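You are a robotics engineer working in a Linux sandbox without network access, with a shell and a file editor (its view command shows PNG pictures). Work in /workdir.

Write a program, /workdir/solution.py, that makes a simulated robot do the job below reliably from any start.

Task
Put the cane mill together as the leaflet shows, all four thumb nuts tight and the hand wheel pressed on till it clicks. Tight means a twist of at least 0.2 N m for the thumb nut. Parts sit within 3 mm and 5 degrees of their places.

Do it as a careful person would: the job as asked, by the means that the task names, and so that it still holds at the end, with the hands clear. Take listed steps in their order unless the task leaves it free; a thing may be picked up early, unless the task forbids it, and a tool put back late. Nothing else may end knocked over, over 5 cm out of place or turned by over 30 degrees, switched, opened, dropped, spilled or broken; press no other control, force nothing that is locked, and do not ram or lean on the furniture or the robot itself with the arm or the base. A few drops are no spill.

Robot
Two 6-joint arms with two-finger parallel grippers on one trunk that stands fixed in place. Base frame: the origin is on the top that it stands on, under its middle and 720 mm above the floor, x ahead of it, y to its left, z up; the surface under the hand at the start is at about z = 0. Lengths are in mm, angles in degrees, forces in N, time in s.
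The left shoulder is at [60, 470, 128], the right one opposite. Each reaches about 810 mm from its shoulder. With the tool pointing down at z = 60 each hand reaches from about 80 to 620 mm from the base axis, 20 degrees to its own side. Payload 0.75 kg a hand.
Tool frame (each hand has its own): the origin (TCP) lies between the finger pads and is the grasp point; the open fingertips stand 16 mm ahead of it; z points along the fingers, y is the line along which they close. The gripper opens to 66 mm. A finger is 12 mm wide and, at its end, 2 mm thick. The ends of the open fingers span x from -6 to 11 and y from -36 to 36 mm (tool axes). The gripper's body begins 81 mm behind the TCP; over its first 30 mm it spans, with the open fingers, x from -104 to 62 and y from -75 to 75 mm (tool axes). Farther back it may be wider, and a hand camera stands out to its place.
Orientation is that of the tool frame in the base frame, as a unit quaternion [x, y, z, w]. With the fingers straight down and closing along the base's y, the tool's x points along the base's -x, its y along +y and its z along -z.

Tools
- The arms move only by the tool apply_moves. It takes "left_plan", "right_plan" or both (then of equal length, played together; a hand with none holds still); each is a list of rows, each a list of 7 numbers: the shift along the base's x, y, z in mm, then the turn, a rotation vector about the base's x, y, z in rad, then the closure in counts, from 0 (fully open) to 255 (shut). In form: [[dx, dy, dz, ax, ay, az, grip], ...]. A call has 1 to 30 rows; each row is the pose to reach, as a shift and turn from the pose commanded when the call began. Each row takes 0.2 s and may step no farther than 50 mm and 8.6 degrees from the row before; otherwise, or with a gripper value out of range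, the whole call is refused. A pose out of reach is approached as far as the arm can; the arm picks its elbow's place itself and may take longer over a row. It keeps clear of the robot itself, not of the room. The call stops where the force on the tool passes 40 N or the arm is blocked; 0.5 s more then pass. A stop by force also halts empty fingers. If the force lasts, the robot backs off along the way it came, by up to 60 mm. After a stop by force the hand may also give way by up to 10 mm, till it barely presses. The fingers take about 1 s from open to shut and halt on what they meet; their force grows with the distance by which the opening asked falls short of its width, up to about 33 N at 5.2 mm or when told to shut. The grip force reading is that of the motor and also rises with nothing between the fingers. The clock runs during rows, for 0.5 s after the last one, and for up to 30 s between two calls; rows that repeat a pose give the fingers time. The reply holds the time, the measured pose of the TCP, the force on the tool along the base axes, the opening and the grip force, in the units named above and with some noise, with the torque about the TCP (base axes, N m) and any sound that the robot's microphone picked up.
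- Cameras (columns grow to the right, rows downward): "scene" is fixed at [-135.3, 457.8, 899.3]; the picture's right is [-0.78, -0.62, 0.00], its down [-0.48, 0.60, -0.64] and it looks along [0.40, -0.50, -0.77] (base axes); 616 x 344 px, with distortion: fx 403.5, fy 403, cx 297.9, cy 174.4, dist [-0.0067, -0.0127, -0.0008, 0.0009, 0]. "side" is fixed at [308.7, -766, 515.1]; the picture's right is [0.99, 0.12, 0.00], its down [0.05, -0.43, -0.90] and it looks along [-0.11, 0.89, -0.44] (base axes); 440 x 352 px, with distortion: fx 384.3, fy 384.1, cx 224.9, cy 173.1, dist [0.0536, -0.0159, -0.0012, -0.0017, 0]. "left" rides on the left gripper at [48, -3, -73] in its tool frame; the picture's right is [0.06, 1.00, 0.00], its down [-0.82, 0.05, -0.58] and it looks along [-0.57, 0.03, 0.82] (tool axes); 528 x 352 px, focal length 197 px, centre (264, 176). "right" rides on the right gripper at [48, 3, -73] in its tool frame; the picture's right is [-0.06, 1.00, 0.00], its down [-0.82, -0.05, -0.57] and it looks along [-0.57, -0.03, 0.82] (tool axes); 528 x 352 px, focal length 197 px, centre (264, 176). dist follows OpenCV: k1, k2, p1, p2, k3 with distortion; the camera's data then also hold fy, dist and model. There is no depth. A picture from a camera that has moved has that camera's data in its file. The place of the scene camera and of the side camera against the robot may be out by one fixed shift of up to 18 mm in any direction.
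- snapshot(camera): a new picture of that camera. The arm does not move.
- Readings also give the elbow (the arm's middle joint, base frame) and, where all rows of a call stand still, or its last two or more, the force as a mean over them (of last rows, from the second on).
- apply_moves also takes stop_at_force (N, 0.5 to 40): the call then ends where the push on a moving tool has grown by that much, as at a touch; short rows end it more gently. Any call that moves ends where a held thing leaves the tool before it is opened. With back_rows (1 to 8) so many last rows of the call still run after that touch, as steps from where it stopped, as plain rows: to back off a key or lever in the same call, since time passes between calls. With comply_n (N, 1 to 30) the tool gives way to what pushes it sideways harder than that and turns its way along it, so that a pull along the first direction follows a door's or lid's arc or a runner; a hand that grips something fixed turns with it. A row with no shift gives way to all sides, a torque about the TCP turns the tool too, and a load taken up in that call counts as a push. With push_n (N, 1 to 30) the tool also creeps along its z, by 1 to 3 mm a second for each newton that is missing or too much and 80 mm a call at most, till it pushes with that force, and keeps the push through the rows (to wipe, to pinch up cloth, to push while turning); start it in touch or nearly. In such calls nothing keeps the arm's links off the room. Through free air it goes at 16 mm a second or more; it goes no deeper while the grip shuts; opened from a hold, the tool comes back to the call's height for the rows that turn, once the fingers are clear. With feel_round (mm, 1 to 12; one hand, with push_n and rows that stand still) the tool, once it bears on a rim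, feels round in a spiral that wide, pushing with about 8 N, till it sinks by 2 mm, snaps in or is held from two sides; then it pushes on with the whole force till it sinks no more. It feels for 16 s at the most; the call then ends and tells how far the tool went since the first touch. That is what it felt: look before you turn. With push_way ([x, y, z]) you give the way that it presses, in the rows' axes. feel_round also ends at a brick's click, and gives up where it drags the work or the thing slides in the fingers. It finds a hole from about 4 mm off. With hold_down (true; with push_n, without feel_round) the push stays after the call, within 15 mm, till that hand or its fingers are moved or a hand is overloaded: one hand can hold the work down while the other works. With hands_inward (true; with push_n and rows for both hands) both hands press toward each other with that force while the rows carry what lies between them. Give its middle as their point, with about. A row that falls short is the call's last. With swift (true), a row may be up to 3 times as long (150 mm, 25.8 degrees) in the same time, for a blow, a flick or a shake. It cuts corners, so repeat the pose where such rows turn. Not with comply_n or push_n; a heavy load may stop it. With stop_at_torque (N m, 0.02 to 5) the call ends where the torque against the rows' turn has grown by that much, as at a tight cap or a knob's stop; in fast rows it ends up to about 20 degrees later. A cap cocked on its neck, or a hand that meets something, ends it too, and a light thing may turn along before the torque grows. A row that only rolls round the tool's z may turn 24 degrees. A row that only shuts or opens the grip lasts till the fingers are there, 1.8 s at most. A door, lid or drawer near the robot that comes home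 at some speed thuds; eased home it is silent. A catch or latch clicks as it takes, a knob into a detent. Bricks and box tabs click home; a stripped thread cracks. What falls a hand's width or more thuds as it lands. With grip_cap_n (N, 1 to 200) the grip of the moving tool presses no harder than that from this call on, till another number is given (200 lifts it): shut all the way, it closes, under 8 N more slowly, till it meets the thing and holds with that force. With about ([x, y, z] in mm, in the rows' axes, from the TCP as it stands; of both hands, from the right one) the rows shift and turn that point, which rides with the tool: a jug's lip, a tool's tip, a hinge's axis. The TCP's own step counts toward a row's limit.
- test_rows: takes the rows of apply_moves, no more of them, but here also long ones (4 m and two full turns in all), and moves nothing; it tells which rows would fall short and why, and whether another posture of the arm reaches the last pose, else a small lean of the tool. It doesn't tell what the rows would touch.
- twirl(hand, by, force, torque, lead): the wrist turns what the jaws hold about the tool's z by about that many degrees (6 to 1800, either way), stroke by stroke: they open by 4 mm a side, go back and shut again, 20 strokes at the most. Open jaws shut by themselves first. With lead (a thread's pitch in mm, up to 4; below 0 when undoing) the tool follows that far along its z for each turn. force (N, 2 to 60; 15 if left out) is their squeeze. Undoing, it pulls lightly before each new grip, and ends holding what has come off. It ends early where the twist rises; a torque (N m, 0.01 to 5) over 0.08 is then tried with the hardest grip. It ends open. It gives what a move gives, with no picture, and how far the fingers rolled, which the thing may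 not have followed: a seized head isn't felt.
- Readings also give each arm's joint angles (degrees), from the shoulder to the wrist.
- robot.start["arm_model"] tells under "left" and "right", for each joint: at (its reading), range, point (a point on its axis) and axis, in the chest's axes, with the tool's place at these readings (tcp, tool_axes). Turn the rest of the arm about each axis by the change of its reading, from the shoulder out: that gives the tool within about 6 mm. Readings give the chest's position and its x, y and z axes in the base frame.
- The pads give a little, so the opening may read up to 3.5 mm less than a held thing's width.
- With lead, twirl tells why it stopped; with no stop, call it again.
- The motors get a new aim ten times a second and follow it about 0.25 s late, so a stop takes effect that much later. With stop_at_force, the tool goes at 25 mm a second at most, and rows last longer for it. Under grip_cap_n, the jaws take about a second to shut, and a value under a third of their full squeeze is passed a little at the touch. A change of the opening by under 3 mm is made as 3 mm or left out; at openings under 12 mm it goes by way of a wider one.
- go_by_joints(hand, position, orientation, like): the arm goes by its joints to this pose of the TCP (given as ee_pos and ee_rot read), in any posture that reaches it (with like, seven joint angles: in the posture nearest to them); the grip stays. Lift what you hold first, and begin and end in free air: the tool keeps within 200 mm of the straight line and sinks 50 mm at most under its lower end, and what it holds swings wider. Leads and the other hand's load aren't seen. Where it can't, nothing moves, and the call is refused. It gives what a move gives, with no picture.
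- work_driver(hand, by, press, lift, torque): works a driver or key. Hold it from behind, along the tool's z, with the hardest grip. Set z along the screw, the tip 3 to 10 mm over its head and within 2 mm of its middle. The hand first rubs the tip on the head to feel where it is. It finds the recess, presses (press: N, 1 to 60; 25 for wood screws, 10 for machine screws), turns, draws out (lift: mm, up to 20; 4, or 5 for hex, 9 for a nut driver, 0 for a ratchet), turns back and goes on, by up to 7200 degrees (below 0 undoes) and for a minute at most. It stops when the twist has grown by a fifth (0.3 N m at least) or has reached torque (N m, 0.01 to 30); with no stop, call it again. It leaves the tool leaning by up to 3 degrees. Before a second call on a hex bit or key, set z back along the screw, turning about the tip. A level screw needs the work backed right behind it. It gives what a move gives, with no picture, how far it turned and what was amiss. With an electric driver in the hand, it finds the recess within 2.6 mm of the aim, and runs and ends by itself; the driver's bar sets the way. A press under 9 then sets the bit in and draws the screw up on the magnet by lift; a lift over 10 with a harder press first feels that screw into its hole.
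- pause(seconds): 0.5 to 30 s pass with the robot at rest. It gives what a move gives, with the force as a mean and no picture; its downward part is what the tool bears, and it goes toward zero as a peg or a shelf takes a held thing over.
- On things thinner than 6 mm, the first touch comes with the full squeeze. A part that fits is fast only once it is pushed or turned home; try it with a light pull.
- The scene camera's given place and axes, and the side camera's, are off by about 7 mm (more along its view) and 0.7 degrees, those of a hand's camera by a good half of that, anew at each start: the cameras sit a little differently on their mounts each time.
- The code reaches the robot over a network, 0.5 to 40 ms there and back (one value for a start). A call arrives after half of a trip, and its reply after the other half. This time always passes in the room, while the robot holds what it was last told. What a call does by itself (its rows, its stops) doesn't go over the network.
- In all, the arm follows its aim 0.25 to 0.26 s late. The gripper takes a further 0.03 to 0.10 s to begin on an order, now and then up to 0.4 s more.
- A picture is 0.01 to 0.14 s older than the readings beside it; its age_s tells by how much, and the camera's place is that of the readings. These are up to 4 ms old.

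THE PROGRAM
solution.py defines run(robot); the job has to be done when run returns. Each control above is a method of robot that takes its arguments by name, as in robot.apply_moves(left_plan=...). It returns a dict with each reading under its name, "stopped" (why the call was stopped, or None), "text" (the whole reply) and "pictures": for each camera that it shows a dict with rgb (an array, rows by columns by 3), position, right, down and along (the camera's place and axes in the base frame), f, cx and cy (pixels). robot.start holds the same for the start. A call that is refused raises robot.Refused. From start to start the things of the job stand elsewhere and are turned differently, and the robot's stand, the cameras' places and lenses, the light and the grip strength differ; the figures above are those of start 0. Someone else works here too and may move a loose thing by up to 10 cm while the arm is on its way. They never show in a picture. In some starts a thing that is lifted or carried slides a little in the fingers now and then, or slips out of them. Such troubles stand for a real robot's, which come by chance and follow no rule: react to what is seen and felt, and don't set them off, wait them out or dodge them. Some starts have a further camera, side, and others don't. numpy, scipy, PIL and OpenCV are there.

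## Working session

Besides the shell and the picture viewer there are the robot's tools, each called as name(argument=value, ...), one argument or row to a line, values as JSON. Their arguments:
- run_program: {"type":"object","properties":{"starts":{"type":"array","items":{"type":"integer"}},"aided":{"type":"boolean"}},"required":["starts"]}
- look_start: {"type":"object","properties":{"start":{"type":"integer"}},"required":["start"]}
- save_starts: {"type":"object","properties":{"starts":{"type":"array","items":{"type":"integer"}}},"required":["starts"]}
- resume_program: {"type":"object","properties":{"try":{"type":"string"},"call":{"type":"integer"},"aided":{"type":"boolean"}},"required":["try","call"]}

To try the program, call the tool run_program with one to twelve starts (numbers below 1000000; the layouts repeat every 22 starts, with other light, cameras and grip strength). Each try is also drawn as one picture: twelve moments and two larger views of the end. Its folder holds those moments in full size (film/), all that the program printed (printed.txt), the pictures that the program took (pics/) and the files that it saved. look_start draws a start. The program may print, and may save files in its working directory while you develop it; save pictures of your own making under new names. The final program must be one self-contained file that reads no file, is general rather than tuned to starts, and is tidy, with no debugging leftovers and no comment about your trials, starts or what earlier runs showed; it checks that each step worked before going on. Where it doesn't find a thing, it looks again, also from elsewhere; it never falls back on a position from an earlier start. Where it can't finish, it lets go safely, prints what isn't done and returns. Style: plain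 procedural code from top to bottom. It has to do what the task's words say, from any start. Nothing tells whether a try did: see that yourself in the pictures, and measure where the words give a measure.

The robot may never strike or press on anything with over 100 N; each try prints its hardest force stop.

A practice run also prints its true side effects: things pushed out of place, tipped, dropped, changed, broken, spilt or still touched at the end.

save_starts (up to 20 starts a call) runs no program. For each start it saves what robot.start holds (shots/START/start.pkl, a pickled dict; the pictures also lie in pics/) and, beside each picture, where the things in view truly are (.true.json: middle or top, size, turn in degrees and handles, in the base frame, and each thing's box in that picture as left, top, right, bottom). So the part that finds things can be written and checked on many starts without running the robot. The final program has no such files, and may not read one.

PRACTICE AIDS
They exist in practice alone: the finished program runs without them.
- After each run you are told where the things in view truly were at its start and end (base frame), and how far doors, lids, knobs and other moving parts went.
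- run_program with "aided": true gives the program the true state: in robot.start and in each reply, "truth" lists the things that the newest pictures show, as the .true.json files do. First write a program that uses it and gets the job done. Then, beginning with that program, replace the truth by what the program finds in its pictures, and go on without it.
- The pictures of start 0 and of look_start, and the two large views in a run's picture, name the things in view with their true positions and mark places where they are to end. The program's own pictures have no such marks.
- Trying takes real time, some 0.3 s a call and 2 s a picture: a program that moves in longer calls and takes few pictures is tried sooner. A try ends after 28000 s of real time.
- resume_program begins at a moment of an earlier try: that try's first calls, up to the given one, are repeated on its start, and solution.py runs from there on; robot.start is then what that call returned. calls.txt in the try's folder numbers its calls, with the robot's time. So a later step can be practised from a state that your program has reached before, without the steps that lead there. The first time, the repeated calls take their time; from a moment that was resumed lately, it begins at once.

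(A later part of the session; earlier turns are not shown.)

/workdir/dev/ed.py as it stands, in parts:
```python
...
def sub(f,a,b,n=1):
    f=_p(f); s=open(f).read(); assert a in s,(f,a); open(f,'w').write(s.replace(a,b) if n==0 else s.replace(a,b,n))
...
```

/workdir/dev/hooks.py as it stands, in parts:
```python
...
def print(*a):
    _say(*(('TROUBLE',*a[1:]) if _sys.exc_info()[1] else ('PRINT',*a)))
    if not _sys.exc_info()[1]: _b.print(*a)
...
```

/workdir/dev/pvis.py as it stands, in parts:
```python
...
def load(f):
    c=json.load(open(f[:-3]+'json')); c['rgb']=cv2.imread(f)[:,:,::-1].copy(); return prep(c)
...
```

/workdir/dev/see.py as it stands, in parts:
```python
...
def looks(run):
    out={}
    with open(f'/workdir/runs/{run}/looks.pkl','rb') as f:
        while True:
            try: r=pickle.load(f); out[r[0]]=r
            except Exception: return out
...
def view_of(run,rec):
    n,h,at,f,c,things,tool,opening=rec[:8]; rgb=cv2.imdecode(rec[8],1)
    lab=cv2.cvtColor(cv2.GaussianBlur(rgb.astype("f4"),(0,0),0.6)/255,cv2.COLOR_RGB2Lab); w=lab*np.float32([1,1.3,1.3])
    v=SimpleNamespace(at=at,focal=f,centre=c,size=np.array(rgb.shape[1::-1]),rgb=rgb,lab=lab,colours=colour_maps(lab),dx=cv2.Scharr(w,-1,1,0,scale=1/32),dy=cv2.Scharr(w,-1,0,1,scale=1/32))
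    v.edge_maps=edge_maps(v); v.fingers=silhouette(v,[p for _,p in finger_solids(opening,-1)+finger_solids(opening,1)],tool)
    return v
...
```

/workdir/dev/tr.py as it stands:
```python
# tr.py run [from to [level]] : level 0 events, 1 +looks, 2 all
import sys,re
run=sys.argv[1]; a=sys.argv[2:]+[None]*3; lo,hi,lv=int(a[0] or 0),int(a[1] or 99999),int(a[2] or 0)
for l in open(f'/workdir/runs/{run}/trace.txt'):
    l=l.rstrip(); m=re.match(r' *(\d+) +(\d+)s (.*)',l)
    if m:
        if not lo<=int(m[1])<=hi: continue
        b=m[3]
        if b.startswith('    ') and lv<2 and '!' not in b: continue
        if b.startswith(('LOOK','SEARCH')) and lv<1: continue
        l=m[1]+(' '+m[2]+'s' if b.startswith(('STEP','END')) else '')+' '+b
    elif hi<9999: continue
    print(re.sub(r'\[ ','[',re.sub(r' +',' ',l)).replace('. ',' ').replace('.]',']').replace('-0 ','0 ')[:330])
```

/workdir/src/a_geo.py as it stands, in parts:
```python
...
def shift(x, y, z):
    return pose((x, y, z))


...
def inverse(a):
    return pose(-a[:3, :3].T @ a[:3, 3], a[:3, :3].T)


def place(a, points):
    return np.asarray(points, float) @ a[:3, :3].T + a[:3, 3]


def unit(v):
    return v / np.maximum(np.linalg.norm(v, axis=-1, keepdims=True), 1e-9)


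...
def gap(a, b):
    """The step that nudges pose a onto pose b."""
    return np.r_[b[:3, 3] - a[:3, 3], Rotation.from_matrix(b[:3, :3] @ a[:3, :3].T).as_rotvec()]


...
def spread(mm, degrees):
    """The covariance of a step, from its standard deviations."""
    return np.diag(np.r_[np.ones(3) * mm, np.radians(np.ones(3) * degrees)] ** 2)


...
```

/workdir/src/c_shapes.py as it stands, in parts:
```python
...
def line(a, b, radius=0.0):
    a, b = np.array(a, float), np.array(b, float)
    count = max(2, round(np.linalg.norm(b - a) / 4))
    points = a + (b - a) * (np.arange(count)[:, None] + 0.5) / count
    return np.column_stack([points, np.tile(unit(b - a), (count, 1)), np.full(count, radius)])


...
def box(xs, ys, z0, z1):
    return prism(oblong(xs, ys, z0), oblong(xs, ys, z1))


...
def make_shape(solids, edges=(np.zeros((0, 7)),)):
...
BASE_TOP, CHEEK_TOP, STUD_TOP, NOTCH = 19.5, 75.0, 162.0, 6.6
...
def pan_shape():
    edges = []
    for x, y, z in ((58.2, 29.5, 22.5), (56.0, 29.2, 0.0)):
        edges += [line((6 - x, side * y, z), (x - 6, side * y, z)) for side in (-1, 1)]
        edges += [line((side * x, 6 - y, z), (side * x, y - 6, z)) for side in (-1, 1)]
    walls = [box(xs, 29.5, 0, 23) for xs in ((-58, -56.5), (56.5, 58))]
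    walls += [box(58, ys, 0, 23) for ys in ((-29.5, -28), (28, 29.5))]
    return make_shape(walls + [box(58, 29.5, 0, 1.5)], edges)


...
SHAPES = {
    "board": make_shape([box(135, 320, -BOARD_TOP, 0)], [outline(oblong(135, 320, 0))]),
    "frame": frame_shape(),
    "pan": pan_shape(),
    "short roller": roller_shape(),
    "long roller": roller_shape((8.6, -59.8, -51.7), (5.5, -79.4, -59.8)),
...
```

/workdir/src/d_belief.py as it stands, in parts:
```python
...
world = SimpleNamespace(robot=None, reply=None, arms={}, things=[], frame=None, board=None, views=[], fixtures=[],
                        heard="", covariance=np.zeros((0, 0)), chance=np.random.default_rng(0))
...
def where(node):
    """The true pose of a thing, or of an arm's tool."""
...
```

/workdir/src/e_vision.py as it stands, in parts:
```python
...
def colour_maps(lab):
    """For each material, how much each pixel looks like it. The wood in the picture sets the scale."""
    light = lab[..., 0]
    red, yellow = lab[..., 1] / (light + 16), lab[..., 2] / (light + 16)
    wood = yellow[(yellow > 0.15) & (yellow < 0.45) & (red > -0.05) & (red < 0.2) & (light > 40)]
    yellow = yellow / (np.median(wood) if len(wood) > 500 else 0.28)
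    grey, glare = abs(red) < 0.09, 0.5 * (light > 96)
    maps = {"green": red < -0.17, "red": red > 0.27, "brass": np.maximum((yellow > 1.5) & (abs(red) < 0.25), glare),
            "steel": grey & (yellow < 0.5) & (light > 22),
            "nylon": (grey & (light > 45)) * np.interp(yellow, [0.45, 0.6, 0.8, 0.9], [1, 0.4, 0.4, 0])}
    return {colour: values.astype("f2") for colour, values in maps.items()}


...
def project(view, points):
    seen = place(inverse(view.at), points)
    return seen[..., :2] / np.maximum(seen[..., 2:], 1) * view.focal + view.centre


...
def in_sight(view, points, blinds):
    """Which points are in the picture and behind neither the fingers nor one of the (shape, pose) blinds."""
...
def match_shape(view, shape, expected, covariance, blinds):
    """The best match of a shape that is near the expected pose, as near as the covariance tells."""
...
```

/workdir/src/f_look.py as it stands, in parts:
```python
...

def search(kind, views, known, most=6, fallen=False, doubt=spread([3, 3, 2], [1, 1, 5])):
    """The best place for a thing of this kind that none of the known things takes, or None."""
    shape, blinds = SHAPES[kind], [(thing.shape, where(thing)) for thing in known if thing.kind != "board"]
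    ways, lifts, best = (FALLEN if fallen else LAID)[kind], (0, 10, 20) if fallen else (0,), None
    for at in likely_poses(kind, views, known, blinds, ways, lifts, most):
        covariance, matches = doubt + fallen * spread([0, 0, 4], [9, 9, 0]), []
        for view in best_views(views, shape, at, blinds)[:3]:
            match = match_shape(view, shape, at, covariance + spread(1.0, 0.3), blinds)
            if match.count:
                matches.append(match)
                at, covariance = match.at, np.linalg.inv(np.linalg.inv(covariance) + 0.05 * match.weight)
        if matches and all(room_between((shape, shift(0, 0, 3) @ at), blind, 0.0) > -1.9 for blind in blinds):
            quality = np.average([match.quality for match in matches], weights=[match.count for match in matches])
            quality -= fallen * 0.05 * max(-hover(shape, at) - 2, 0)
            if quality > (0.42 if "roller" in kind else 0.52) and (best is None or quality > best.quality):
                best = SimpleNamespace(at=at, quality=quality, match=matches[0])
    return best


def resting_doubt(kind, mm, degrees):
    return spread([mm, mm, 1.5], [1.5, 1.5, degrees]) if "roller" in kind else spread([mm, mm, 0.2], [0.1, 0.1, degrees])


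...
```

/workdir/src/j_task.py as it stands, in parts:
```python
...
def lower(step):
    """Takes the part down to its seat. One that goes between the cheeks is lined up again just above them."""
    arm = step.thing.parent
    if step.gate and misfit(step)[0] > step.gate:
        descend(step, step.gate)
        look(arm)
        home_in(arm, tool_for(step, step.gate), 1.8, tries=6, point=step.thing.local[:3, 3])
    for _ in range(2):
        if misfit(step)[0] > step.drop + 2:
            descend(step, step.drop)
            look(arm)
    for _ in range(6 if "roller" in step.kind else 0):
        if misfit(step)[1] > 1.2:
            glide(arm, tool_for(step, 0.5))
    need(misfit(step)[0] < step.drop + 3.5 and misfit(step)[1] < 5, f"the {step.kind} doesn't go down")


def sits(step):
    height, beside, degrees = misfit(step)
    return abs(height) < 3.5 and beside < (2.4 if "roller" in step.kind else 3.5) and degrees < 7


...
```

View /tmp/m.png

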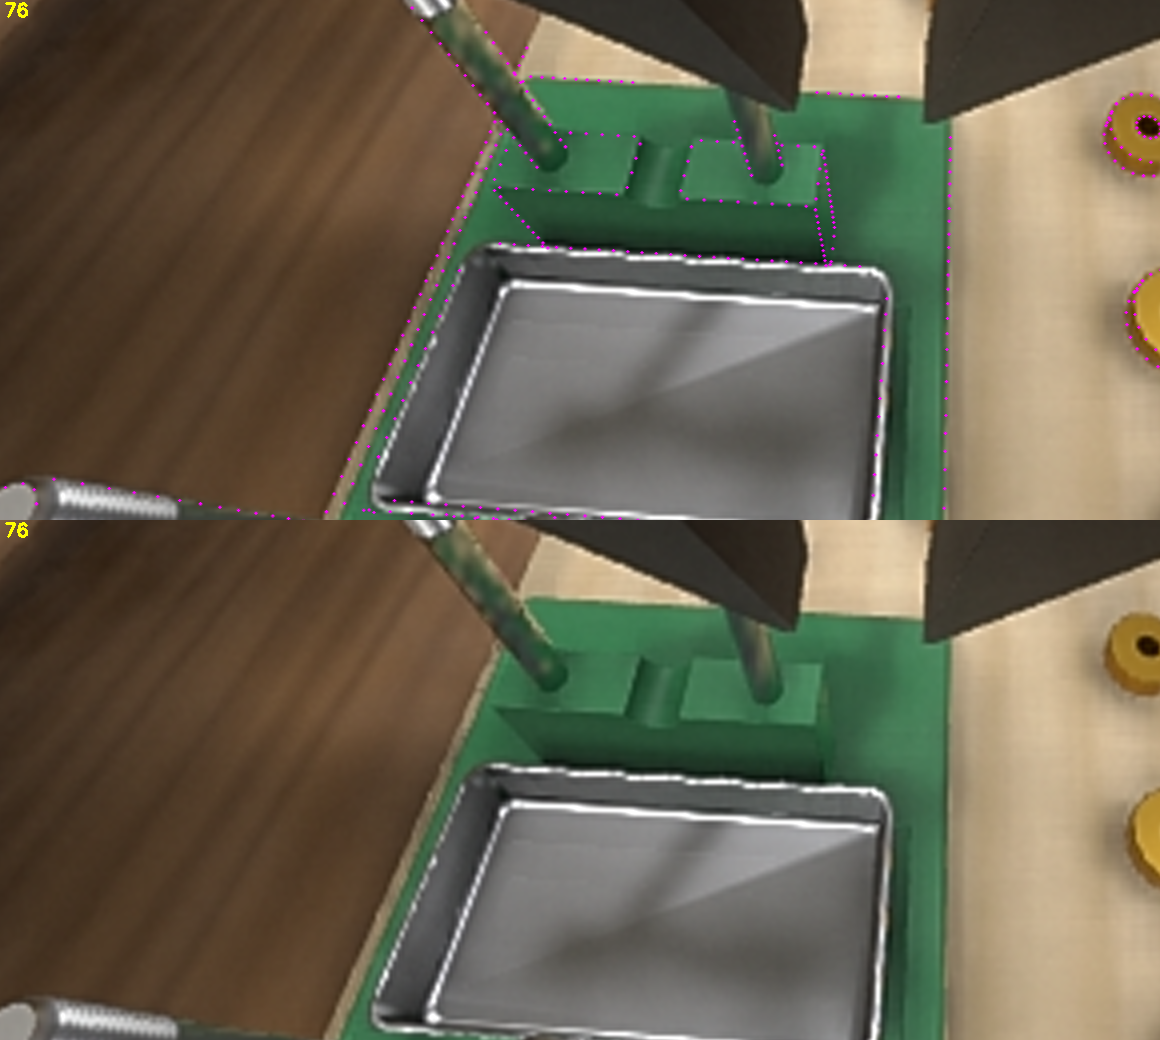

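```bash
cd /workdir/dev && cat > t31.py <<'EOF'
# pan models against the truth in the seat
from see import *
TR={44:(0,1),45:(-1,2),46:(0,0),47:(0,1),48:(-1,0),49:(-1,2),50:(0,2),51:(-2,2),53:(0,-1),54:(0,2),55:(0,0),56:(-1,1),57:(0,0),58:(-1,-1),60:(0,-1),61:(2,1),62:(2,2),63:(0,2),66:(1,0),67:(0,0)}
def model(loops):
    edges=[]
    for x,y,z in loops:
        edges += [line((6 - x, side * y, z), (x - 6, side * y, z)) for side in (-1, 1)]
        edges += [line((side * x, 6 - y, z), (side * x, y - 6, z)) for side in (-1, 1)]
    s=SimpleNamespace(**vars(SHAPES['pan'])); s.edges=np.vstack(edges); return s
if not os.path.exists('/tmp/pan.pkl'):
    D=[]
    for d in sorted(glob.glob('/workdir/runs/04[57]_*')):
        run=os.path.basename(d); L=looks(run)
        n=int(next(l for l in open(d+'/trace.txt') if 'LET_GO' in l and ' pan ' in l).split()[0])
        D.append((int(run.split('start')[1]),[L[k] for k in sorted(L) if k<=n][-7:]))
    pickle.dump(D,open('/tmp/pan.pkl','wb'))
D=pickle.load(open('/tmp/pan.pkl','rb'))
V=[(s,view_of(None,r[-1]),{k:T for k,T,_ in r[-1][5]}) for s,r in D]
def ev(loops,doubt):
    sh=model(loops); out=[]
    for s,v,T in V:
        F=T['frame']; rel=inverse(F)@T['pan']
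        m=match_shape(v,sh,F@shift(rel[0,3],rel[1,3],BASE_TOP),doubt,[(SHAPES['frame'],F)])
        g=gap(shift(*TR[s],BASE_TOP),inverse(F)@m.at); out.append([*g[:3],*np.degrees(g[3:5]),m.quality])
    out=np.array(out); return f'mean {out.mean(0).round(2)} sd {out.std(0).round(2)[:3]}'
if __name__=='__main__':
    np.set_printoptions(precision=2,suppress=True)
    for loops in eval(sys.argv[1]):
        print(loops); print('   loose',ev(loops,spread([1.5,2,1],1.5))); print('   flat ',ev(loops,spread([1.5,2,.1],[.1,.1,1.5])))
EOF
python3 t31.py "[[(58.2,29.5,22.5),(56,29.2,0)],[(58.2,29.5,22.5),(56.9,28.2,22.5),(56,29.2,0)],[(58.2,29.5,22.5),(56.9,28.2,22.5),(56,29.2,0),(55.5,27,1.7)]]"; python3 see.py 045_start51 45p,52p,57p,62p 2 2.4 30,170,300,352
```

```text
[(58.2, 29.5, 22.5), (56, 29.2, 0)]
   loose mean [ 0.21 -1.33  0.89 -0.39  0.24  0.83] sd [0.94 0.69 1.25]
   flat  mean [ 0.26 -1.47  0.02 -0.   -0.01  0.79] sd [0.69 0.68 0.02]
[(58.2, 29.5, 22.5), (56.9, 28.2, 22.5), (56, 29.2, 0)]
   loose mean [ 0.55 -1.27  0.83 -0.81 -0.22  0.77] sd [0.63 0.73 0.37]
   flat  mean [ 0.89 -1.33  0.01 -0.01 -0.    0.76] sd [0.6  0.74 0.01]
[(58.2, 29.5, 22.5), (56.9, 28.2, 22.5), (56, 29.2, 0), (55.5, 27, 1.7)]
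   loose mean [ 0.07 -0.67  1.16  0.42 -0.41  0.78] sd [0.46 0.57 0.55]
   flat  mean [ 0.6  -1.04  0.02  0.01 -0.01  0.77] sd [0.54 0.66 0.01]
```

View /tmp/m.png

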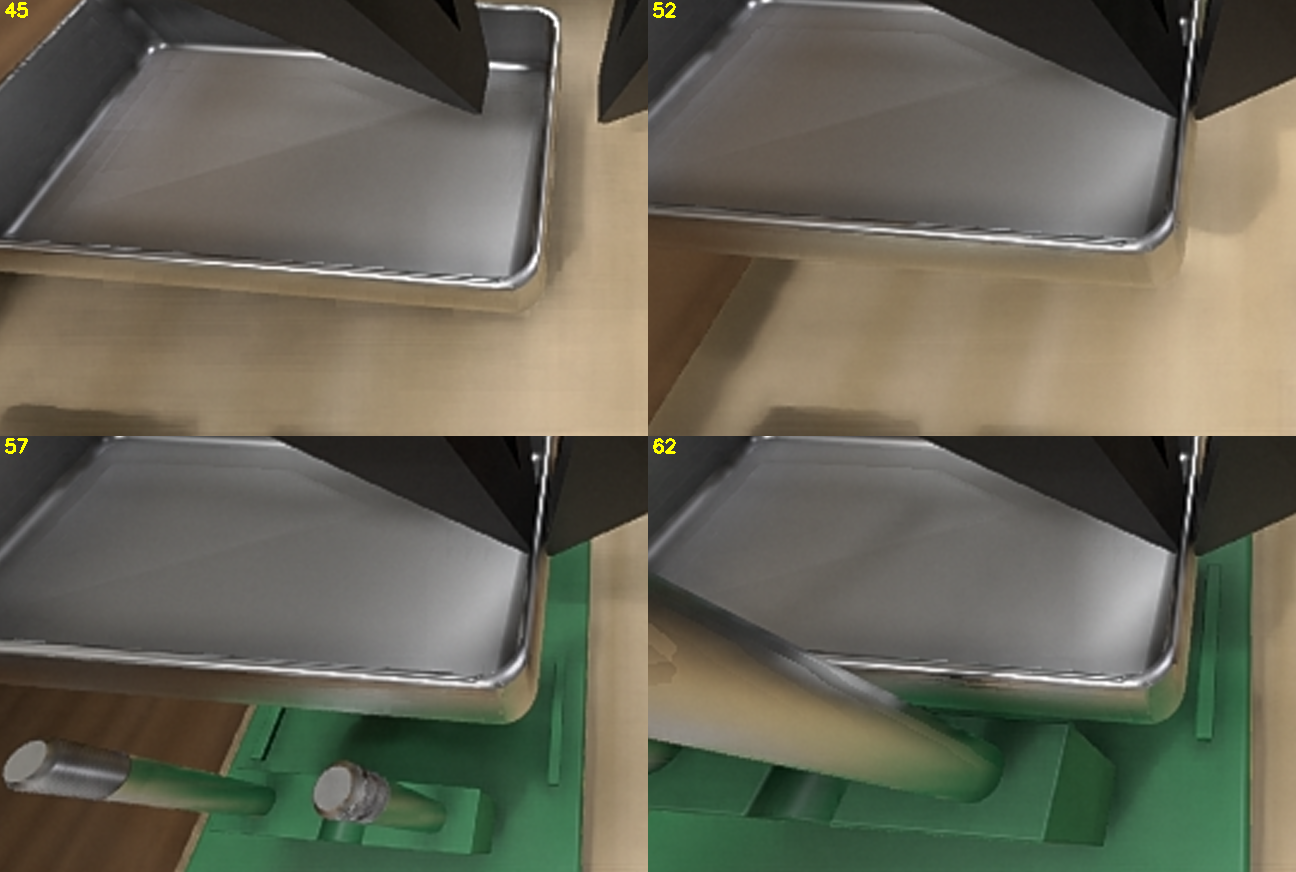

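```bash
cd /workdir/dev && cat > t32.py <<'EOF'
from t31 import *
# rectify the base around the rear rib at two heights, averaged over runs
ims=[]
for z in (19.5,21.5,23.5):
    acc=0
    for s,r in D:
        rec=r[-3]; v=view_of(None,rec); F={k:T for k,T,_ in rec[5]}['frame']
        g=np.stack(np.meshgrid(np.arange(-72,-52,.1),np.arange(-30,30,.1),[z]),-1)[:,:,0]
        px=project(v,place(F,g)).astype('f4'); acc=acc+cv2.remap(v.rgb,px,None,cv2.INTER_CUBIC).astype('f4')
    im=np.clip((acc/len(D)-30)*2,0,255).astype('u1')[:,:,::-1].copy(); im=cv2.resize(im,None,fx=2,fy=1)
    for x in range(-72,-52,2): cv2.line(im,((x+72)*20,0),((x+72)*20,14),(0,255,255)); cv2.putText(im,str(-x),((x+72)*20-8,28),0,.35,(0,255,255))
    ims.append(im)
cv2.imwrite('/tmp/m.png',np.hstack(ims))
print([ (inverse({k:T for k,T,_ in r[-3][5]}['frame'])@r[-3][2])[:3,3].round() for s,r in D[:3]])
EOF
python3 t32.py
```

```text
[array([-59.,  59., 179.]), array([-60.,  60., 185.]), array([-62.,  55., 181.])]
```

View /tmp/m.png

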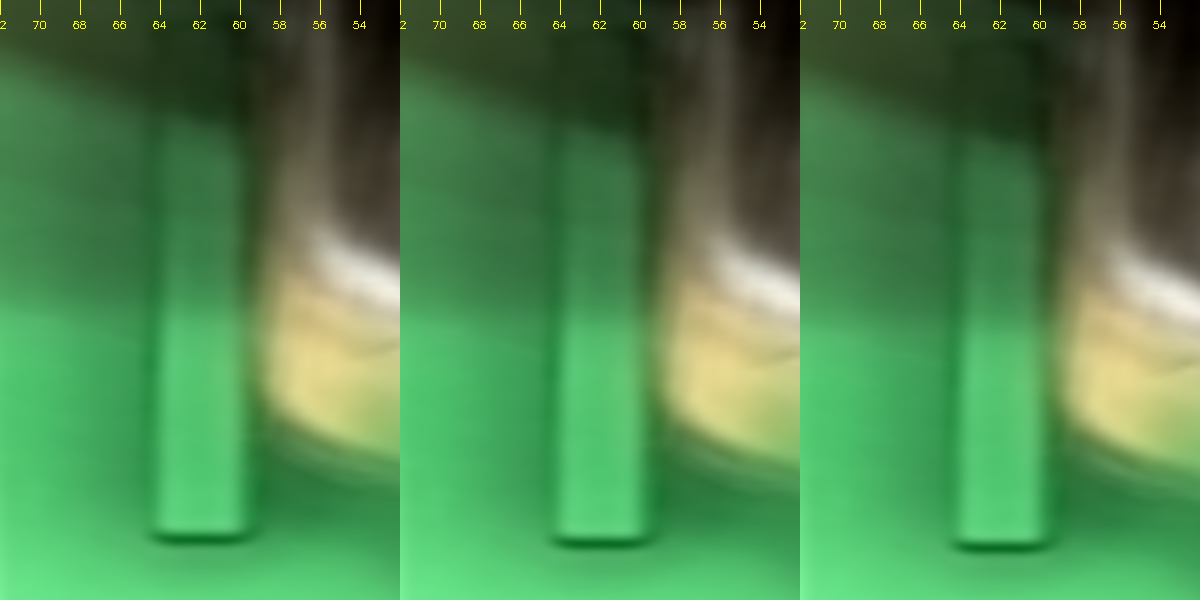

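```bash
cd /workdir/dev && cat > t33.py <<'EOF'
from t31 import *
# fit the loops: mean edge support at the true pose, refined with a common offset per run
np.set_printoptions(precision=2,suppress=True)
def profile(v,T,z,axis,side,blind):
    # edge strength across a side of the pan at height z, as a function of the half size
    out=[]
    for h in np.arange(-6,3.01,.25):
        if axis==0: p=np.column_stack([np.full(12,side*(58+h)),np.linspace(-20,20,12),np.full(12,z)]); d=Y
        else: p=np.column_stack([np.linspace(-45,45,12),np.full(12,side*(30+h)),np.full(12,z)]); d=X
        P=place(T,p); ok=in_sight(v,P,blind); px=project(v,P); r=unit(project(v,place(T,p+d))-px); n=r[:,::-1]*[-1,1]
        g=[cv2.remap(i,px[None].astype('f4'),None,cv2.INTER_LINEAR)[0] for i in (v.dx,v.dy)]
        a=np.linalg.norm(g[0]*n[:,:1]+g[1]*n[:,1:],axis=1); out.append(a[ok].mean() if ok.any() else 0)
    return np.array(out)
hs=np.arange(-6,3.01,.25)
for z in (23.5,2):
  for axis in (0,1):
    for side in (-1,1):
        pr=np.mean([profile(v,T['frame']@shift(*TR[s],20),z,axis,side,[(SHAPES['frame'],T['frame'])]) for s,v,T in V],0)
        print(z,'xy'[axis],side,[(float(hs[i]+(58,30)[axis]),round(float(pr[i]),1)) for i in range(1,len(hs)-1) if pr[i]>pr[i-1] and pr[i]>=pr[i+1]])
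EOF
python3 t33.py; python3 t31.py "[[(58,30,23.3),(56,28,23.3),(56,29.2,0),(55.5,27.5,2)],[(58.2,30.2,23),(56,28,23.5),(57,29.5,0.5),(55.5,27.5,2)],[(58.2,30.2,23),(56,28,23.5),(57,29.5,0.5),(56.3,28.3,2),(54.5,26.5,2)],[(58,30,24),(56,28,24),(57,29.5,0.5),(55.5,27.5,2.5)]]"
```

```text
23.5 x -1 [(53.5, 6.5), (56.0, 12.6), (58.5, 13.8)]
23.5 x 1 [(58.5, 10.0)]
23.5 y -1 [(27.75, 10.0), (30.75, 18.4)]
23.5 y 1 [(26.75, 7.2), (29.5, 16.9)]
2 x -1 [(53.0, 5.8), (56.0, 14.1), (58.75, 15.2)]
2 x 1 [(53.0, 6.8), (56.0, 13.6)]
2 y -1 [(25.0, 7.2), (27.5, 16.0)]
2 y 1 [(24.75, 6.9), (28.0, 16.7)]
[(58, 30, 23.3), (56, 28, 23.3), (56, 29.2, 0), (55.5, 27.5, 2)]
   loose mean [ 0.   -0.21  0.56  0.96 -0.94  0.78] sd [0.43 0.51 0.3 ]
   flat  mean [ 0.11 -0.54  0.02  0.02 -0.04  0.77] sd [0.52 0.54 0.01]
[(58.2, 30.2, 23), (56, 28, 23.5), (57, 29.5, 0.5), (55.5, 27.5, 2)]
   loose mean [ 0.09 -0.26  0.33  0.94 -0.93  0.78] sd [0.45 0.47 0.34]
   flat  mean [ 0.07 -0.56  0.02  0.03 -0.04  0.77] sd [0.47 0.55 0.01]
[(58.2, 30.2, 23), (56, 28, 23.5), (57, 29.5, 0.5), (56.3, 28.3, 2), (54.5, 26.5, 2)]
   loose mean [ 0.11 -0.14  0.21  1.28 -0.49  0.76] sd [0.69 0.52 0.46]
   flat  mean [ 0.02 -0.55  0.    0.02 -0.01  0.75] sd [0.58 0.55 0.01]
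[(58, 30, 24), (56, 28, 24), (57, 29.5, 0.5), (55.5, 27.5, 2.5)]
   loose mean [-0.04 -0.13  0.19  0.94 -0.83  0.78] sd [0.44 0.5  0.35]
   flat  mean [-0.07 -0.37  0.01  0.03 -0.04  0.77] sd [0.46 0.54 0.01]
```

```bash
cd /workdir && grep -n "ROLLER_PLAY" src/*.py | head -3; for r in 045_start46 047_start61; do n=$(grep -m1 "heard: snap" runs/$r/trace.txt | awk '{print $1}'); python3 dev/tr.py $r $((n+4)) $((n+42)) 2 | grep -v "^[0-9]* l " | cut -c1-125 | sed 's/ax\[.*//' ; done
```

```text
src/k_nuts.py:80:GEAR_FACE, ROLLER_PLAY = 62.4, 2.9
src/k_nuts.py:126:    step.thing.local = pose((ROLLER_PLAY - misfit(step)[0]) * way_out(step) @ where(arm)[:3, :3]) @ step.thing.local
1034 r 1 [1 -2.2 -0.4] F [3 4 -2] w 26.9 wh[0.2 -62.3 117 ] 
1035 r 1 [0.7 -1.7 -0.7] F [4 7 -2] w 26.9 wh[0 -62.7 117 ] 
1036 r 1 [1 -0.9 -0.6] F [3 10 0] w 26.9 wh[-0.1 -62.9 117.3] 
1037 r 1 [0.8 0 0 ] F [2 10 -1] w 26.9 wh[-0.2 -62.9 117.4] 
1038 r 1 [0.4 0.1 -0.3] F [2 10 0] w 26.9 wh[-0.3 -62.9 117.4] 
1039 r 1 [0.6 3.6 0 ] F [-1 0 0] w 26.9 wh[-0.2 -62.7 117.4] 
1040 r 1 [-0.3 0.8 0.1] F [-2 -3 1] w 26.9 wh[-0.1 -62.7 117.4] 
1041 r 1 [-0.4 0.8 0.4] F [-3 -6 1] w 26.9 wh[-0.2 -62.6 117.3] 
1042 r 1 [-0.9 0.8 0.4] F [-3 -6 1] w 26.7 wh[0 -62.4 117.2] 
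1043 r 1 [-0.8 0.8 0.2] F [-1 -6 0] w 26.7 wh[0.1 -61.6 116.9] 
1044 r 1 [-0.3 0.8 0.1] F [-1 -6 0] w 26.7 wh[0.1 -61.3 116.9] 
1045 r 1 [0 0.8 0.1] F [0 -7 1] w 26.7 wh[0.1 -61.2 116.9] 
1046 r 1 [0.1 0.7 0.4] F [-1 -6 1] w 26.7 wh[0.1 -61.1 116.9] 
1047 r 1 [-0.1 0.8 0.4] F [-3 -6 0] w 26.7 wh[0 -60.2 116.9] 
1048 r 1 [-0.8 -1.8 0 ] F [1 -4 -2] w 26.7 wh[0 -59.8 117 ] 
1049 r 1 [0.2 -1.1 -0.7] F [1 -2 -1] w 26.7 wh[0 -59.8 117 ] 
1050 r 1 [0.3 -0.5 -0.4] F [1 -1 0] w 26.7 wh[0 -59.8 117 ] 
1051 r 1 [0.1 -2.4 2.7] F [2 2 -3] w 38.6 wh[-0.8 -60 117.5] 
1052 r 1 [-0.7 -10.6 4.2] F [4 5 -6] w 38.9 [252 -69.6 134.8]
1053 r 1 [1.1 -11.6 0.4] F [3 5 -5] w 38.6 [252.8 -80.3 136.8]
1054 r 3 [-1 -27.2 0.2] F [3 5 -4] w 38.6 [251.7 -107.8 139.1]
1055 r 1 [-1 -5.4 -9.7] F [1 3 2] w 38.6 [250.2 -114 135.8]
1056 LOOK r fr+65 wh+63
1056 LET_GO 3.8s wheel True [0.6 -63.5 116.4] 
1059 r 30 [-44.6 50.4 96.6] F [-2 -8 -3] w 38.6 [213.8 -73.9 221.5]
1060 r 2 [17.6 5.2 18 ] F [-2 -7 -3] w 38.6 [231.3 -68.2 238 ]
1061 r 1 [2.3 1.1 -1.6] F [-3 -7 -4] w 65.7 [232.7 -66.6 236.7]
1062 LOOK r fr+77 bo+75 wh-43 co+60 nu+81 nu+69 nu+79 nu+78
1063 r 25 [42.7 -3 20.9] F [5 8 4] w 65.7 [274.4 -62.4 252.7]
1064 r 1 [-0.1 3.4 -2 ] F [2 2 1] w 65.7 [274.7 -62.1 252.8]
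1065 LOOK r fr+74 bo+84 wh+50 co+62 nu+85 nu+78
1065 DONE [0.7 -61.1 115.8] 
1066 r 16 [-64.7 -322 -32.3] F [2 3 4] w 65.7 [207.6 -381.3 230.9]
1066 PRINT The mill is put together.
1066 1641s END
1047 r 1 [1.1 -1.2 -1.2] F [2 1 0] w 26.7 wh[-0.5 -60.4 116.4] 
1048 r 1 [0.8 -2.8 0 ] F [4 10 -2] w 26.7 wh[-0.7 -60.4 116.7] 
1049 r 1 [1.2 0.1 -0.7] F [1 8 -1] w 26.7 wh[-0.7 -60.4 116.7] 
1050 r 1 [0.4 -0.7 -0.2] F [3 11 -1] w 26.7 wh[-0.8 -60.5 116.9] 
1051 r 1 [0.8 0.4 -0.2] F [1 9 0] w 26.7 wh[-0.9 -60.5 116.9] 
1052 r 1 [0.3 3.3 -0.1] F [-1 2 2] w 26.7 wh[-0.9 -62.7 117 ] 
1053 r 1 [-0.2 1.3 0.6] F [0 -2 1] w 26.7 wh[-0.9 -62.7 117 ] 
1054 r 1 [-0.1 0.7 0.3] F [-2 -4 2] w 26.7 wh[-0.7 -62.7 116.9] 
1055 r 1 [-0.7 0.7 0.6] F [-3 -6 0] w 26.7 wh[-0.7 -62.6 116.9] 
1056 r 1 [-0.8 0.8 -0.1] F [-2 -6 0] w 26.7 wh[-0.7 -62.5 116.9] 
1057 r 1 [-0.5 0.7 0.1] F [-2 -6 0] w 26.7 wh[-0.7 -62.4 116.8] 
1058 r 1 [-0.5 0.8 -0.1] F [-1 -7 0] w 26.7 wh[-0.7 -61.9 116.5] 
1059 r 1 [-0.3 0.7 0.1] F [-2 -6 1] w 26.7 wh[-0.7 -61.4 116.6] 
1060 r 1 [-0.5 0.7 0.2] F [-2 -8 1] w 26.7 wh[-0.7 -61.1 116.8] 
1061 r 1 [-0.6 0.7 0.3] F [-2 -7 0] w 26.7 wh[-0.8 -60.6 116.7] 
1062 r 1 [-0.5 0.7 0 ] F [-1 -6 1] w 26.7 wh[-0.9 -60.3 116.7] 
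1063 r 1 [-0.4 -1.9 0.2] F [0 -4 0] w 26.7 wh[-0.9 -60.2 116.7] 
1064 r 1 [0.1 -1.3 0.1] F [1 -2 -2] w 26.7 wh[-0.9 -60.1 116.7] 
1065 r 1 [0.2 -0.4 -0.5] F [1 -1 0] w 26.7 wh[-0.9 -60.1 116.7] 
1066 r 1 [0.2 -2.4 2.9] F [2 3 -3] w 38.7 wh[-4.3 -59.7 118.5] 
1067 r 1 [-0.9 -10.3 4.4] F [4 6 -5] w 39.0 [250.7 -48.1 134.1]
1068 r 1 [-0.2 -11.5 -0.4] F [2 5 -4] w 38.7 [249.1 -58.7 137.3]
1069 r 3 [0.7 -27.9 -0.4] F [3 5 -4] w 38.7 [250.5 -87 139.2]
1070 r 1 [2.4 -4.7 -11.2] F [0 2 2] w 38.7 [251.8 -91.9 135 ]
1071 LOOK r fr+67 wh+61
1071 LET_GO 4.6s wheel True [-0.6 -60.3 116.2] 
1072 r 30 [-54 -257 84.4] F [-1 1 -3] w 38.7 [190.7 -342.3 218.1]
1073 r 5 [20.9 -45.5 19.2] F [0 0 -4] w 38.7 [210.6 -389 237.4]
1077 LOOK l fr+83 bo+82 wh+61 co+63 nu+70 nu+68
1081 LOOK l fr+72 bo+83 wh-46 co+59 nu+74 nu+72 nu+74 lo-53
1081 DONE [-0.3 -61.1 116.5] 
```

```bash
cd /workdir/dev && python3 - <<'EOF'
from ed import *
sub('c_shapes.py','''((58.2, 29.5, 22.5), (56.0, 29.2, 0.0))''','''((58.2, 30.1, 23.7), (56, 28, 24), (57, 29.5, 0.5), (55.5, 27.5, 2.5))''')
sub('c_shapes.py','''    walls = [box(xs, 29.5, 0, 23) for xs in ((-58, -56.5), (56.5, 58))]
    walls += [box(58, ys, 0, 23) for ys in ((-29.5, -28), (28, 29.5))]
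    return make_shape(walls + [box(58, 29.5, 0, 1.5)], edges)''','''    walls = [box(xs, 29.8, 0, 23.6) for xs in ((-58, -56.3), (56.3, 58))]
    walls += [box(58, ys, 0, 23.6) for ys in ((-29.8, -28.2), (28.2, 29.8))]
    return make_shape(walls + [box(58, 29.8, 0, 1.5)], edges)''')
sub('j_task.py','''range(6 if "roller" in step.kind else 0)''','''range(6 if step.gate else 0)''')
sub('j_task.py','''(2.4 if "roller" in step.kind else 3.5)''','''(2.4 if step.gate else 3.5)''')
EOF
cat > t34.py <<'EOF'
from t31 import *
np.set_printoptions(precision=2,suppress=True)
print(ev(((58.2, 30.1, 23.7), (56, 28, 24), (57, 29.5, 0.5), (55.5, 27.5, 2.5)),spread([.6,2,1],1.5)))
old=model([(58.2,29.5,22.5),(56,29.2,0)]); new=SHAPES['pan']
for d in sorted(glob.glob('/workdir/runs/04[57]_*'))[::2]:
    run=os.path.basename(d); L=looks(run); cp=sorted(glob.glob(d+'/cp*.pkl'),key=lambda n:int(n.split('cp')[-1][:-4]))[0]
    vars(world).update(pickle.load(open(cp,'rb'))[0]); n=int(cp.split('cp')[-1][:-4])
    views=[view_of(None,L[k]) for k in sorted(L) if k<=n]; pan=next(t for t in world.things if t.kind=='pan'); out=[]
    for sh in (old,new):
        SHAPES['pan']=sh; f=search('pan',views,world.things[:10]); out.append(f and (round(f.quality,2),(inverse(where(world.frame))@f.at)[:3,3].round(1)))
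    print(run,*out)
EOF
python3 t34.py | sed 's/np.float64//g; s/array//g'; cd ..; python3 dev/tr.py 047_start57 0 2000 0 | grep -E "LET_GO|STEP" | sed 's/.*LET_GO [0-9.]*s//' | awk '/frame/{print $1,$(NF-2),$(NF-1),$NF}' | tr '\n' ';'; echo; python3 dev/tr.py 047_start62 500 545 1 | cut -c1-150
```

```text
mean [-0.02 -0.12  0.19  1.   -0.71  0.78] sd [0.46 0.53 0.32]
045_start44 ((0.69), ([ 30.2, 162.2,  -6. ])) ((0.73), ([ 29.4, 155.1,  -4.9]))
045_start46 ((0.75), ([ 29.4, 158.2,  -0.7])) ((0.66), ([ 29.7, 156.3,   1. ]))
045_start48 ((0.78), ([ 28.5, 158.5,  -3.4])) ((0.76), ([ 29.5, 158.7,  -2.4]))
045_start50 ((0.81), ([ 27.5, 161.9,  -1.8])) ((0.78), ([ 28.1, 162.5,  -1.2]))
045_start53 ((0.75), ([ 27.2, 155. ,  -0.2])) ((0.68), ([ 26.2, 155.7,  -1.8]))
047_start55 ((0.59), ([ 26.6, 157.2,   0.7])) ((0.57), ([ 27.5, 158.4,   0.9]))
047_start57 ((0.83), ([ 34.1, 161.2,  -1.1])) ((0.75), ([ 34.2, 158.2,  -1.9]))
047_start60 ((0.83), ([ 35. , 161.1,  -1.2])) ((0.64), ([ 36.4, 163.6,   2.5]))
047_start62 ((0.82), ([ 35.9, 161.2,  -0.8])) ((0.73), ([ 36.1, 160. ,  -2.1]))
047_start66 ((0.81), ([ 35.5, 161.9,  -1.4])) ((0.75), ([ 33.2, 159.5,  -2.6]))
pan [271.3 -13.1 12.4];short [271.6 -12.7 12.6];block [271.7 -12.6 12.6];block [271.6 -13.3 12.5];block -13.4 12 ];long [271.5 -12.9 12.3];saddle [271.3 -13.9 11.9];saddle [271.8 -13.1 11.9];cover [271.5 -13.7 12.2];nut [271.6 -13.9 12.1];nut [271.5 -13.1 12.3];nut [271.2 -13.1 12.1];nut [271.4 -13.1 12.2];wheel [271.5 -13.4 11.8];
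500 TWIST 7.3s 0.34
505 LOOK l fr+78 bo+77 co+77 nu+83 nu+65
505 DONE [27.5 39.9 145.7] ax[-2 -1.3 57.2]
505 737s STEP fit thumb nut 2
510 LOOK r bo+84 nu+82 nu+80 nu+79
513 LOOK r fr+83 nu+77 nu+76
513 TROUBLE there is no room for the fingers round the nut
518 PLAN_SHIFTING 32.5s left cost 34.4 grip 12.0 skew 13,12 z[0 0 -57.3] goal [228.6 109.4 12 ]
524 LOOK l fr+73 bo+84 nu+78 nu+75
527 LOOK l bo+84 nu+76 nu+76 nu+77
532 LOOK l fr+78 bo+84 nu+76* nu+80 nu[-111.3 -4.4 47.6] ax[0.7 0.8 57.3]
532 PICK_UP 23.1s None nut left cost 34.4 grip 12.0 skew 13,12 z[0 0 -57.3] goal [228.6 109.4 12 ] slip [-1.1 -2.5 4.1 11.1 0.1 0.2]
535 LOOK l fr+83 bo+81 nu+81* nu[-38.2 139.8 51.3] ax[-2.6 3.1 57.2]
```

```bash
cd /workdir/dev && cat > t34.py <<'EOF'
from t31 import *
import re,inspect
src=open('/workdir/src/f_look.py').read(); exec(src[src.index('def search('):src.index('def resting_doubt')].replace('else 0.52','else 0.2'))
for d in sorted(glob.glob('/workdir/runs/04[257]_*'))[int(sys.argv[1])::2]:
    run=os.path.basename(d); L=looks(run); cp=sorted(glob.glob(d+'/cp*.pkl'),key=lambda n:int(n.split('cp')[-1][:-4]))[0]
    vars(world).update(pickle.load(open(cp,'rb'))[0]); n=int(cp.split('cp')[-1][:-4])
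    for t in world.things: t.shape=SHAPES[t.kind]; t.lost=False
    views=[view_of(None,L[k]) for k in sorted(L) if k<=n][-14:]; out=[]
    for k in (10,11):
        f=search('pan',views,world.things[:k]); out.append(f and (round(float(f.quality),2),(inverse(where(world.frame))@f.at)[:2,3].round().tolist()))
    print(run,*out)
EOF
(python3 t34.py 0 > /tmp/a1.txt &); python3 t34.py 1 > /tmp/a2.txt; sleep 8; cat /tmp/a1.txt /tmp/a2.txt | paste - - ; cd ..; python3 dev/tr.py 047_start57 56 90 2 | cut -c1-140
```

```text
042_start25 (0.79, [32.0, 163.0]) (0.44, [-115.0, 255.0])	042_start27 (0.76, [28.0, 159.0]) (0.44, [-109.0, 252.0])
042_start29 (0.7, [39.0, 164.0]) (0.42, [-113.0, 232.0])	042_start36 (0.61, [38.0, 161.0]) (0.43, [-109.0, 253.0])
042_start41 (0.76, [30.0, 159.0]) (0.45, [-107.0, 251.0])	045_start45 (0.53, [36.0, 164.0]) (0.42, [-117.0, 251.0])
045_start47 (0.76, [32.0, 165.0]) (0.42, [-124.0, 235.0])	045_start49 (0.77, [30.0, 158.0]) (0.41, [-149.0, 248.0])
045_start51 (0.73, [38.0, 164.0]) (0.48, [-101.0, 252.0])	045_start54 (0.71, [27.0, 159.0]) (0.44, [-127.0, 251.0])
047_start56 (0.76, [36.0, 166.0]) (0.44, [-103.0, 251.0])	047_start58 (0.7, [35.0, 162.0]) (0.45, [-119.0, 237.0])
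047_start61 (0.65, [23.0, 151.0]) (0.48, [-134.0, 248.0])	047_start63 (0.75, [29.0, 158.0]) (0.46, [-109.0, 249.0])
047_start67 (0.74, [39.0, 167.0]) (0.44, [-121.0, 232.0])	
56 l 2 [2.1 2.2 17.4] F [0 -1 -4] w 2.1 pa[0.6 -0.6 168.8] t[0.2 -0.4] y0.0
57 LOOK l fr+77 bo+80 nu+77 nu+82 nu+73 pa+82* pa[1 -0.5 167.6] t[0.3 -0.7] y-0.0
58 l 3 [-5.9 1.6 -30.9] F [5 -12 2] w 2.1 stop_at=16 pa[0.4 2.9 142.2] t[0 0.6] y0.4
59 l 3 [-1.2 0.9 -41.1] F [2 -5 1] w 2.1 stop_at=16 pa[0.3 4.8 111.2] t[-0.2 0.2] y0.3
60 l 2 [-1.2 -0.1 -29.3] F [0 0 2] w 2.1 stop_at=16 pa[-1.2 5.1 86.7] t[0 -0.2] y-0.0
61 l 1 [1.8 -6 -3.5] F [-2 8 -1] w 2.1 stop_at=16 pa[-0.4 2 78.8] t[0.1 -0.8] y-0.0
62 LOOK l fr+68 bo+84 nu+81 nu+80 pa+80* pa[-0.2 2.2 79.2] t[0.2 -2.9] y-0.3
63 l 1 [3.5 5.5 8.5] F [2 -10 0] w 2.1 pa[-1.7 2 77.6] t[0.1 -0.9] y-0.2
64 l 1 [3 -5.5 10.3] F [0 -2 -4] w 2.1 pa[-1.9 -0.7 83.4] t[0 0.4] y-0.2
65 l 1 [1.8 0.6 -13.8] F [-3 9 -3] w 2.1 pa[0.3 -1.4 84.9] t[-0.3 0.4] y0.2
66 l 1 [-1.7 5.8 -7.8] F [-1 -2 2] w 2.1 pa[1 2.5 79.6] t[0.3 -0.4] y0.1
67 l 1 [-3 -6.5 6.8] F [-2 9 -2] w 2.1 pa[2.2 0 82.7] t[0.2 -0.1] y0.1
68 l 1 [-3.2 2.9 8.7] F [4 -10 0] w 2.1 pa[1.1 1.5 82.2] t[-0.1 0 ] y0.4
69 l 3 [-1.7 1.5 -45.5] F [0 -1 8] w 4.1 stop_at=16 pa[-0.7 0 60 ] t[-0.7 0.9] y0.1
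70 l 3 [3 3.4 -32.3] F [1 -6 1] w 2.1 stop_at=16 pa[-0.8 -3.2 47.8] t[-0.9 1.8] y-0.5 ! row 3 (left hand): TOUCH
71 l 1 [4.1 1.2 -6.6] F [-4 9 -1] w 2.1 push_n=5 pa[-2.9 -0.3 41.2] t[0.2 -0.3] y-0.3
72 l 2 [1.4 5.8 -22.4] F [1 -4 1] w 2.1 stop_at=16 pa[-1.1 -1.9 35.1] t[0 0.3] y-0.2 ! row 2 (left hand): TOUCH
73 l 1 [2.6 6 -14.1] F [1 -7 5] w 2.1 push_n=5 pa[-1.4 -1.8 31.3] t[-0.1 0.4] y-0.1
74 l 1 [2.8 2.4 -7.9] F [-1 -4 9] w 2.1 stop_at=16 pa[-2.1 -1.6 26.1] t[-0.1 0.1] y-0.4
75 l 1 [2 1.5 -4.8] F [-2 -5 12] w 2.1 stop_at=16 pa[-2.1 -2 25.6] t[0 0.4] y-0.3
76 l 1 [1.9 1.8 -3 ] F [-1 -8 10] w 2.1 push_n=5 pa[-2.2 -2.1 25.4] t[0 0.5] y-0.2
77 l 1 [3.9 -2.8 3.6] F [-4 4 7] w 2.1 push_n=5 pa[-1.4 -1 24.5] t[0.1 -0.2] y0.1
78 l 1 [0 4.8 0.9] F [1 -20 9] w 2.1 push_n=5 pa[-0.7 -2.9 25.6] t[-0.5 0.7] y-0.7
79 l 1 [4.1 -0.1 -9.5] F [-5 2 11] w 2.1 push_n=5 pa[-0.9 -0.9 24.2] t[0.2 -0.1] y0.3
80 l 1 [0 4.6 3.4] F [0 -21 10] w 2.1 push_n=5 pa[-1 -1.8 24.5] t[0 0.2] y-0.4
81 l 1 [1.7 1.7 -1 ] F [2 -25 9] w 2.1 push_n=5 pa[-1 -1.9 24.6] t[0.1 0.3] y-0.6
82 l 1 [0.7 3.1 -5.8] F [3 -27 10] w 2.1 push_n=5 pa[-0.2 -0.7 24.9] t[-0.1 0.2] y0.2
83 l 1 [1.5 1.6 3.3] F [-1 -22 8] w 2.1 push_n=5 pa[-1 1.5 24.5] t[0 -0.4] y0.1
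84 l 1 [1 -1 -10.6] F [-3 -14 14] w 2.1 push_n=5 pa[-0.8 0.9 24.6] t[0 -0] y0.1
85 l 1 [2.9 -4.8 -3.9] F [-6 3 12] w 2.1 push_n=5 pa[0.6 2.9 18.5] t[0.6 -1.3] y0.6
86 LOOK l fr+62 nu+75 nu+76 pa[0.3 1.3 18.4] t[0.4 -1.4] y0.3
87 l 1 [-2.3 0.4 3.6] F [-4 -13 7] w 13.8 pa[3.1 1.8 16.1] t[0.1 -1.6] y0.3
88 l 1 [0.4 -2.8 16.7] F [0 -15 -4] w 14.0 [220 -21.1 54.5]
89 l 2 [-0.7 -1.7 18.1] F [-2 -10 -9] w 14.0 [220.5 -15.8 59.2]
90 l 4 [-0.5 -5.4 40.1] F [-1 -2 -2] w 14.3 [232.3 -17.1 105.5]
```

```bash
cd /workdir && python3 - <<'EOF'
import re,glob,collections
import numpy as np
for d in sorted(glob.glob('runs/04[57]_*')):
    step=''; big=collections.OrderedDict()
    for l in open(d+'/trace.txt'):
        if 'STEP' in l: step=' '.join(l.split()[3:])
        m=re.search(r'F \[ *(-?\d+) +(-?\d+) +(-?\d+)\]',l)
        if m and 'wheel' not in step:
            f=np.array(m.groups(),float)
            if np.linalg.norm(f[:2])>19 or abs(f[2])>22: big.setdefault(step,[]).append((int(l.split()[0]),int(np.linalg.norm(f))))
    print(d[-7:],'; '.join(f"{k.replace('thumb ','')} n{len(v)} max{max(x[1] for x in v)}@{v[0][0]}" for k,v in big.items()))
EOF
```

```text
start44 
start45 
start46 
start47 
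start48 fit long roller n1 max19@233
start49 
start50 tighten nut 3 n2 max31@760
start51 fit long roller n1 max19@231
start53 fit juice pan n3 max25@73
start54 
start55 fit cover n1 max21@331
start56 
start57 fit juice pan n5 max28@78
start58 
start60 
start61 
start62 
start63 
start66 fit left saddle n1 max20@231
start67 
```

```bash
cd /workdir/dev && cat > t35.py <<'EOF'
from t31 import *
np.set_printoptions(precision=2,suppress=True)
src=open('/workdir/src/f_look.py').read(); exec(src[src.index('def search('):src.index('def resting_doubt')].replace('else 0.52','else 0.2'))
M=eval(sys.argv[1]); R={i:[] for i in range(len(M))}
for run in ('045_start45','042_start36','047_start61','047_start55','047_start60','045_start46'):
    d='/workdir/runs/'+run; L=looks(run); cp=sorted(glob.glob(d+'/cp*.pkl'),key=lambda n:int(n.split('cp')[-1][:-4]))[0]
    vars(world).update(pickle.load(open(cp,'rb'))[0]); n=int(cp.split('cp')[-1][:-4])
    for t in world.things: t.shape=SHAPES[t.kind]; t.lost=False
    views=[view_of(None,L[k]) for k in sorted(L) if k<=n][-14:]
    for i,m in enumerate(M):
        SHAPES['pan']=model(m); f=search('pan',views,world.things[:10]); R[i].append(round(float(f.quality),2))
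for i,m in enumerate(M): print(m,R[i],'\n    ',ev(m,spread([.6,2,1],1.5)))
EOF
(python3 t35.py "[[(58.2,29.5,22.5),(56,29.2,0)],[(58.2,30.1,23.7),(57,29.5,0.5)],[(58.2,30.1,23.7),(56,28,24),(57,29.5,0.5)]]" > /tmp/a1.txt &); python3 t35.py "[[(58.2,30.1,23.7),(57,29.5,0.5),(55.5,27.5,2.5)],[(58.2,30.1,23.7),(56,28,24),(57,29.5,0.5),(55.5,27.5,2.5)],[(58.2,30.1,23.7),(56,28,24),(55.5,27.5,2.5)]]"; sleep 5; cat /tmp/a1.txt
```

```text
[(58.2, 30.1, 23.7), (57, 29.5, 0.5), (55.5, 27.5, 2.5)] [0.54, 0.7, 0.66, 0.46, 0.71, 0.66] 
     mean [-0.14 -0.18  0.31  1.19 -0.49  0.82] sd [0.67 0.57 0.46]
[(58.2, 30.1, 23.7), (56, 28, 24), (57, 29.5, 0.5), (55.5, 27.5, 2.5)] [0.53, 0.63, 0.65, 0.57, 0.64, 0.66] 
     mean [ 0.06 -0.17  0.08  1.   -0.64  0.78] sd [0.65 0.56 0.43]
[(58.2, 30.1, 23.7), (56, 28, 24), (55.5, 27.5, 2.5)] [0.55, 0.63, 0.64, 0.57, 0.64, 0.66] 
     mean [ 0.01 -0.07  0.25  1.1  -0.52  0.79] sd [0.66 0.56 0.43]
[(58.2, 29.5, 22.5), (56, 29.2, 0)] [0.66, 0.72, 0.65, 0.59, 0.83, 0.75] 
     mean [ 0.24 -0.64  0.49  0.23 -0.54  0.82] sd [0.8  1.13 0.48]
[(58.2, 30.1, 23.7), (57, 29.5, 0.5)] [0.6, 0.68, 0.65, 0.6, 0.7, 0.72] 
     mean [ 0.08 -0.77 -0.23  0.01 -0.04  0.83] sd [0.86 0.78 0.66]
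[(58.2, 30.1, 23.7), (56, 28, 24), (57, 29.5, 0.5)] [0.52, 0.66, 0.61, 0.49, 0.66, 0.69] 
     mean [ 0.22 -0.42 -0.01  0.5  -1.1   0.77] sd [0.53 0.73 0.4 ]
```

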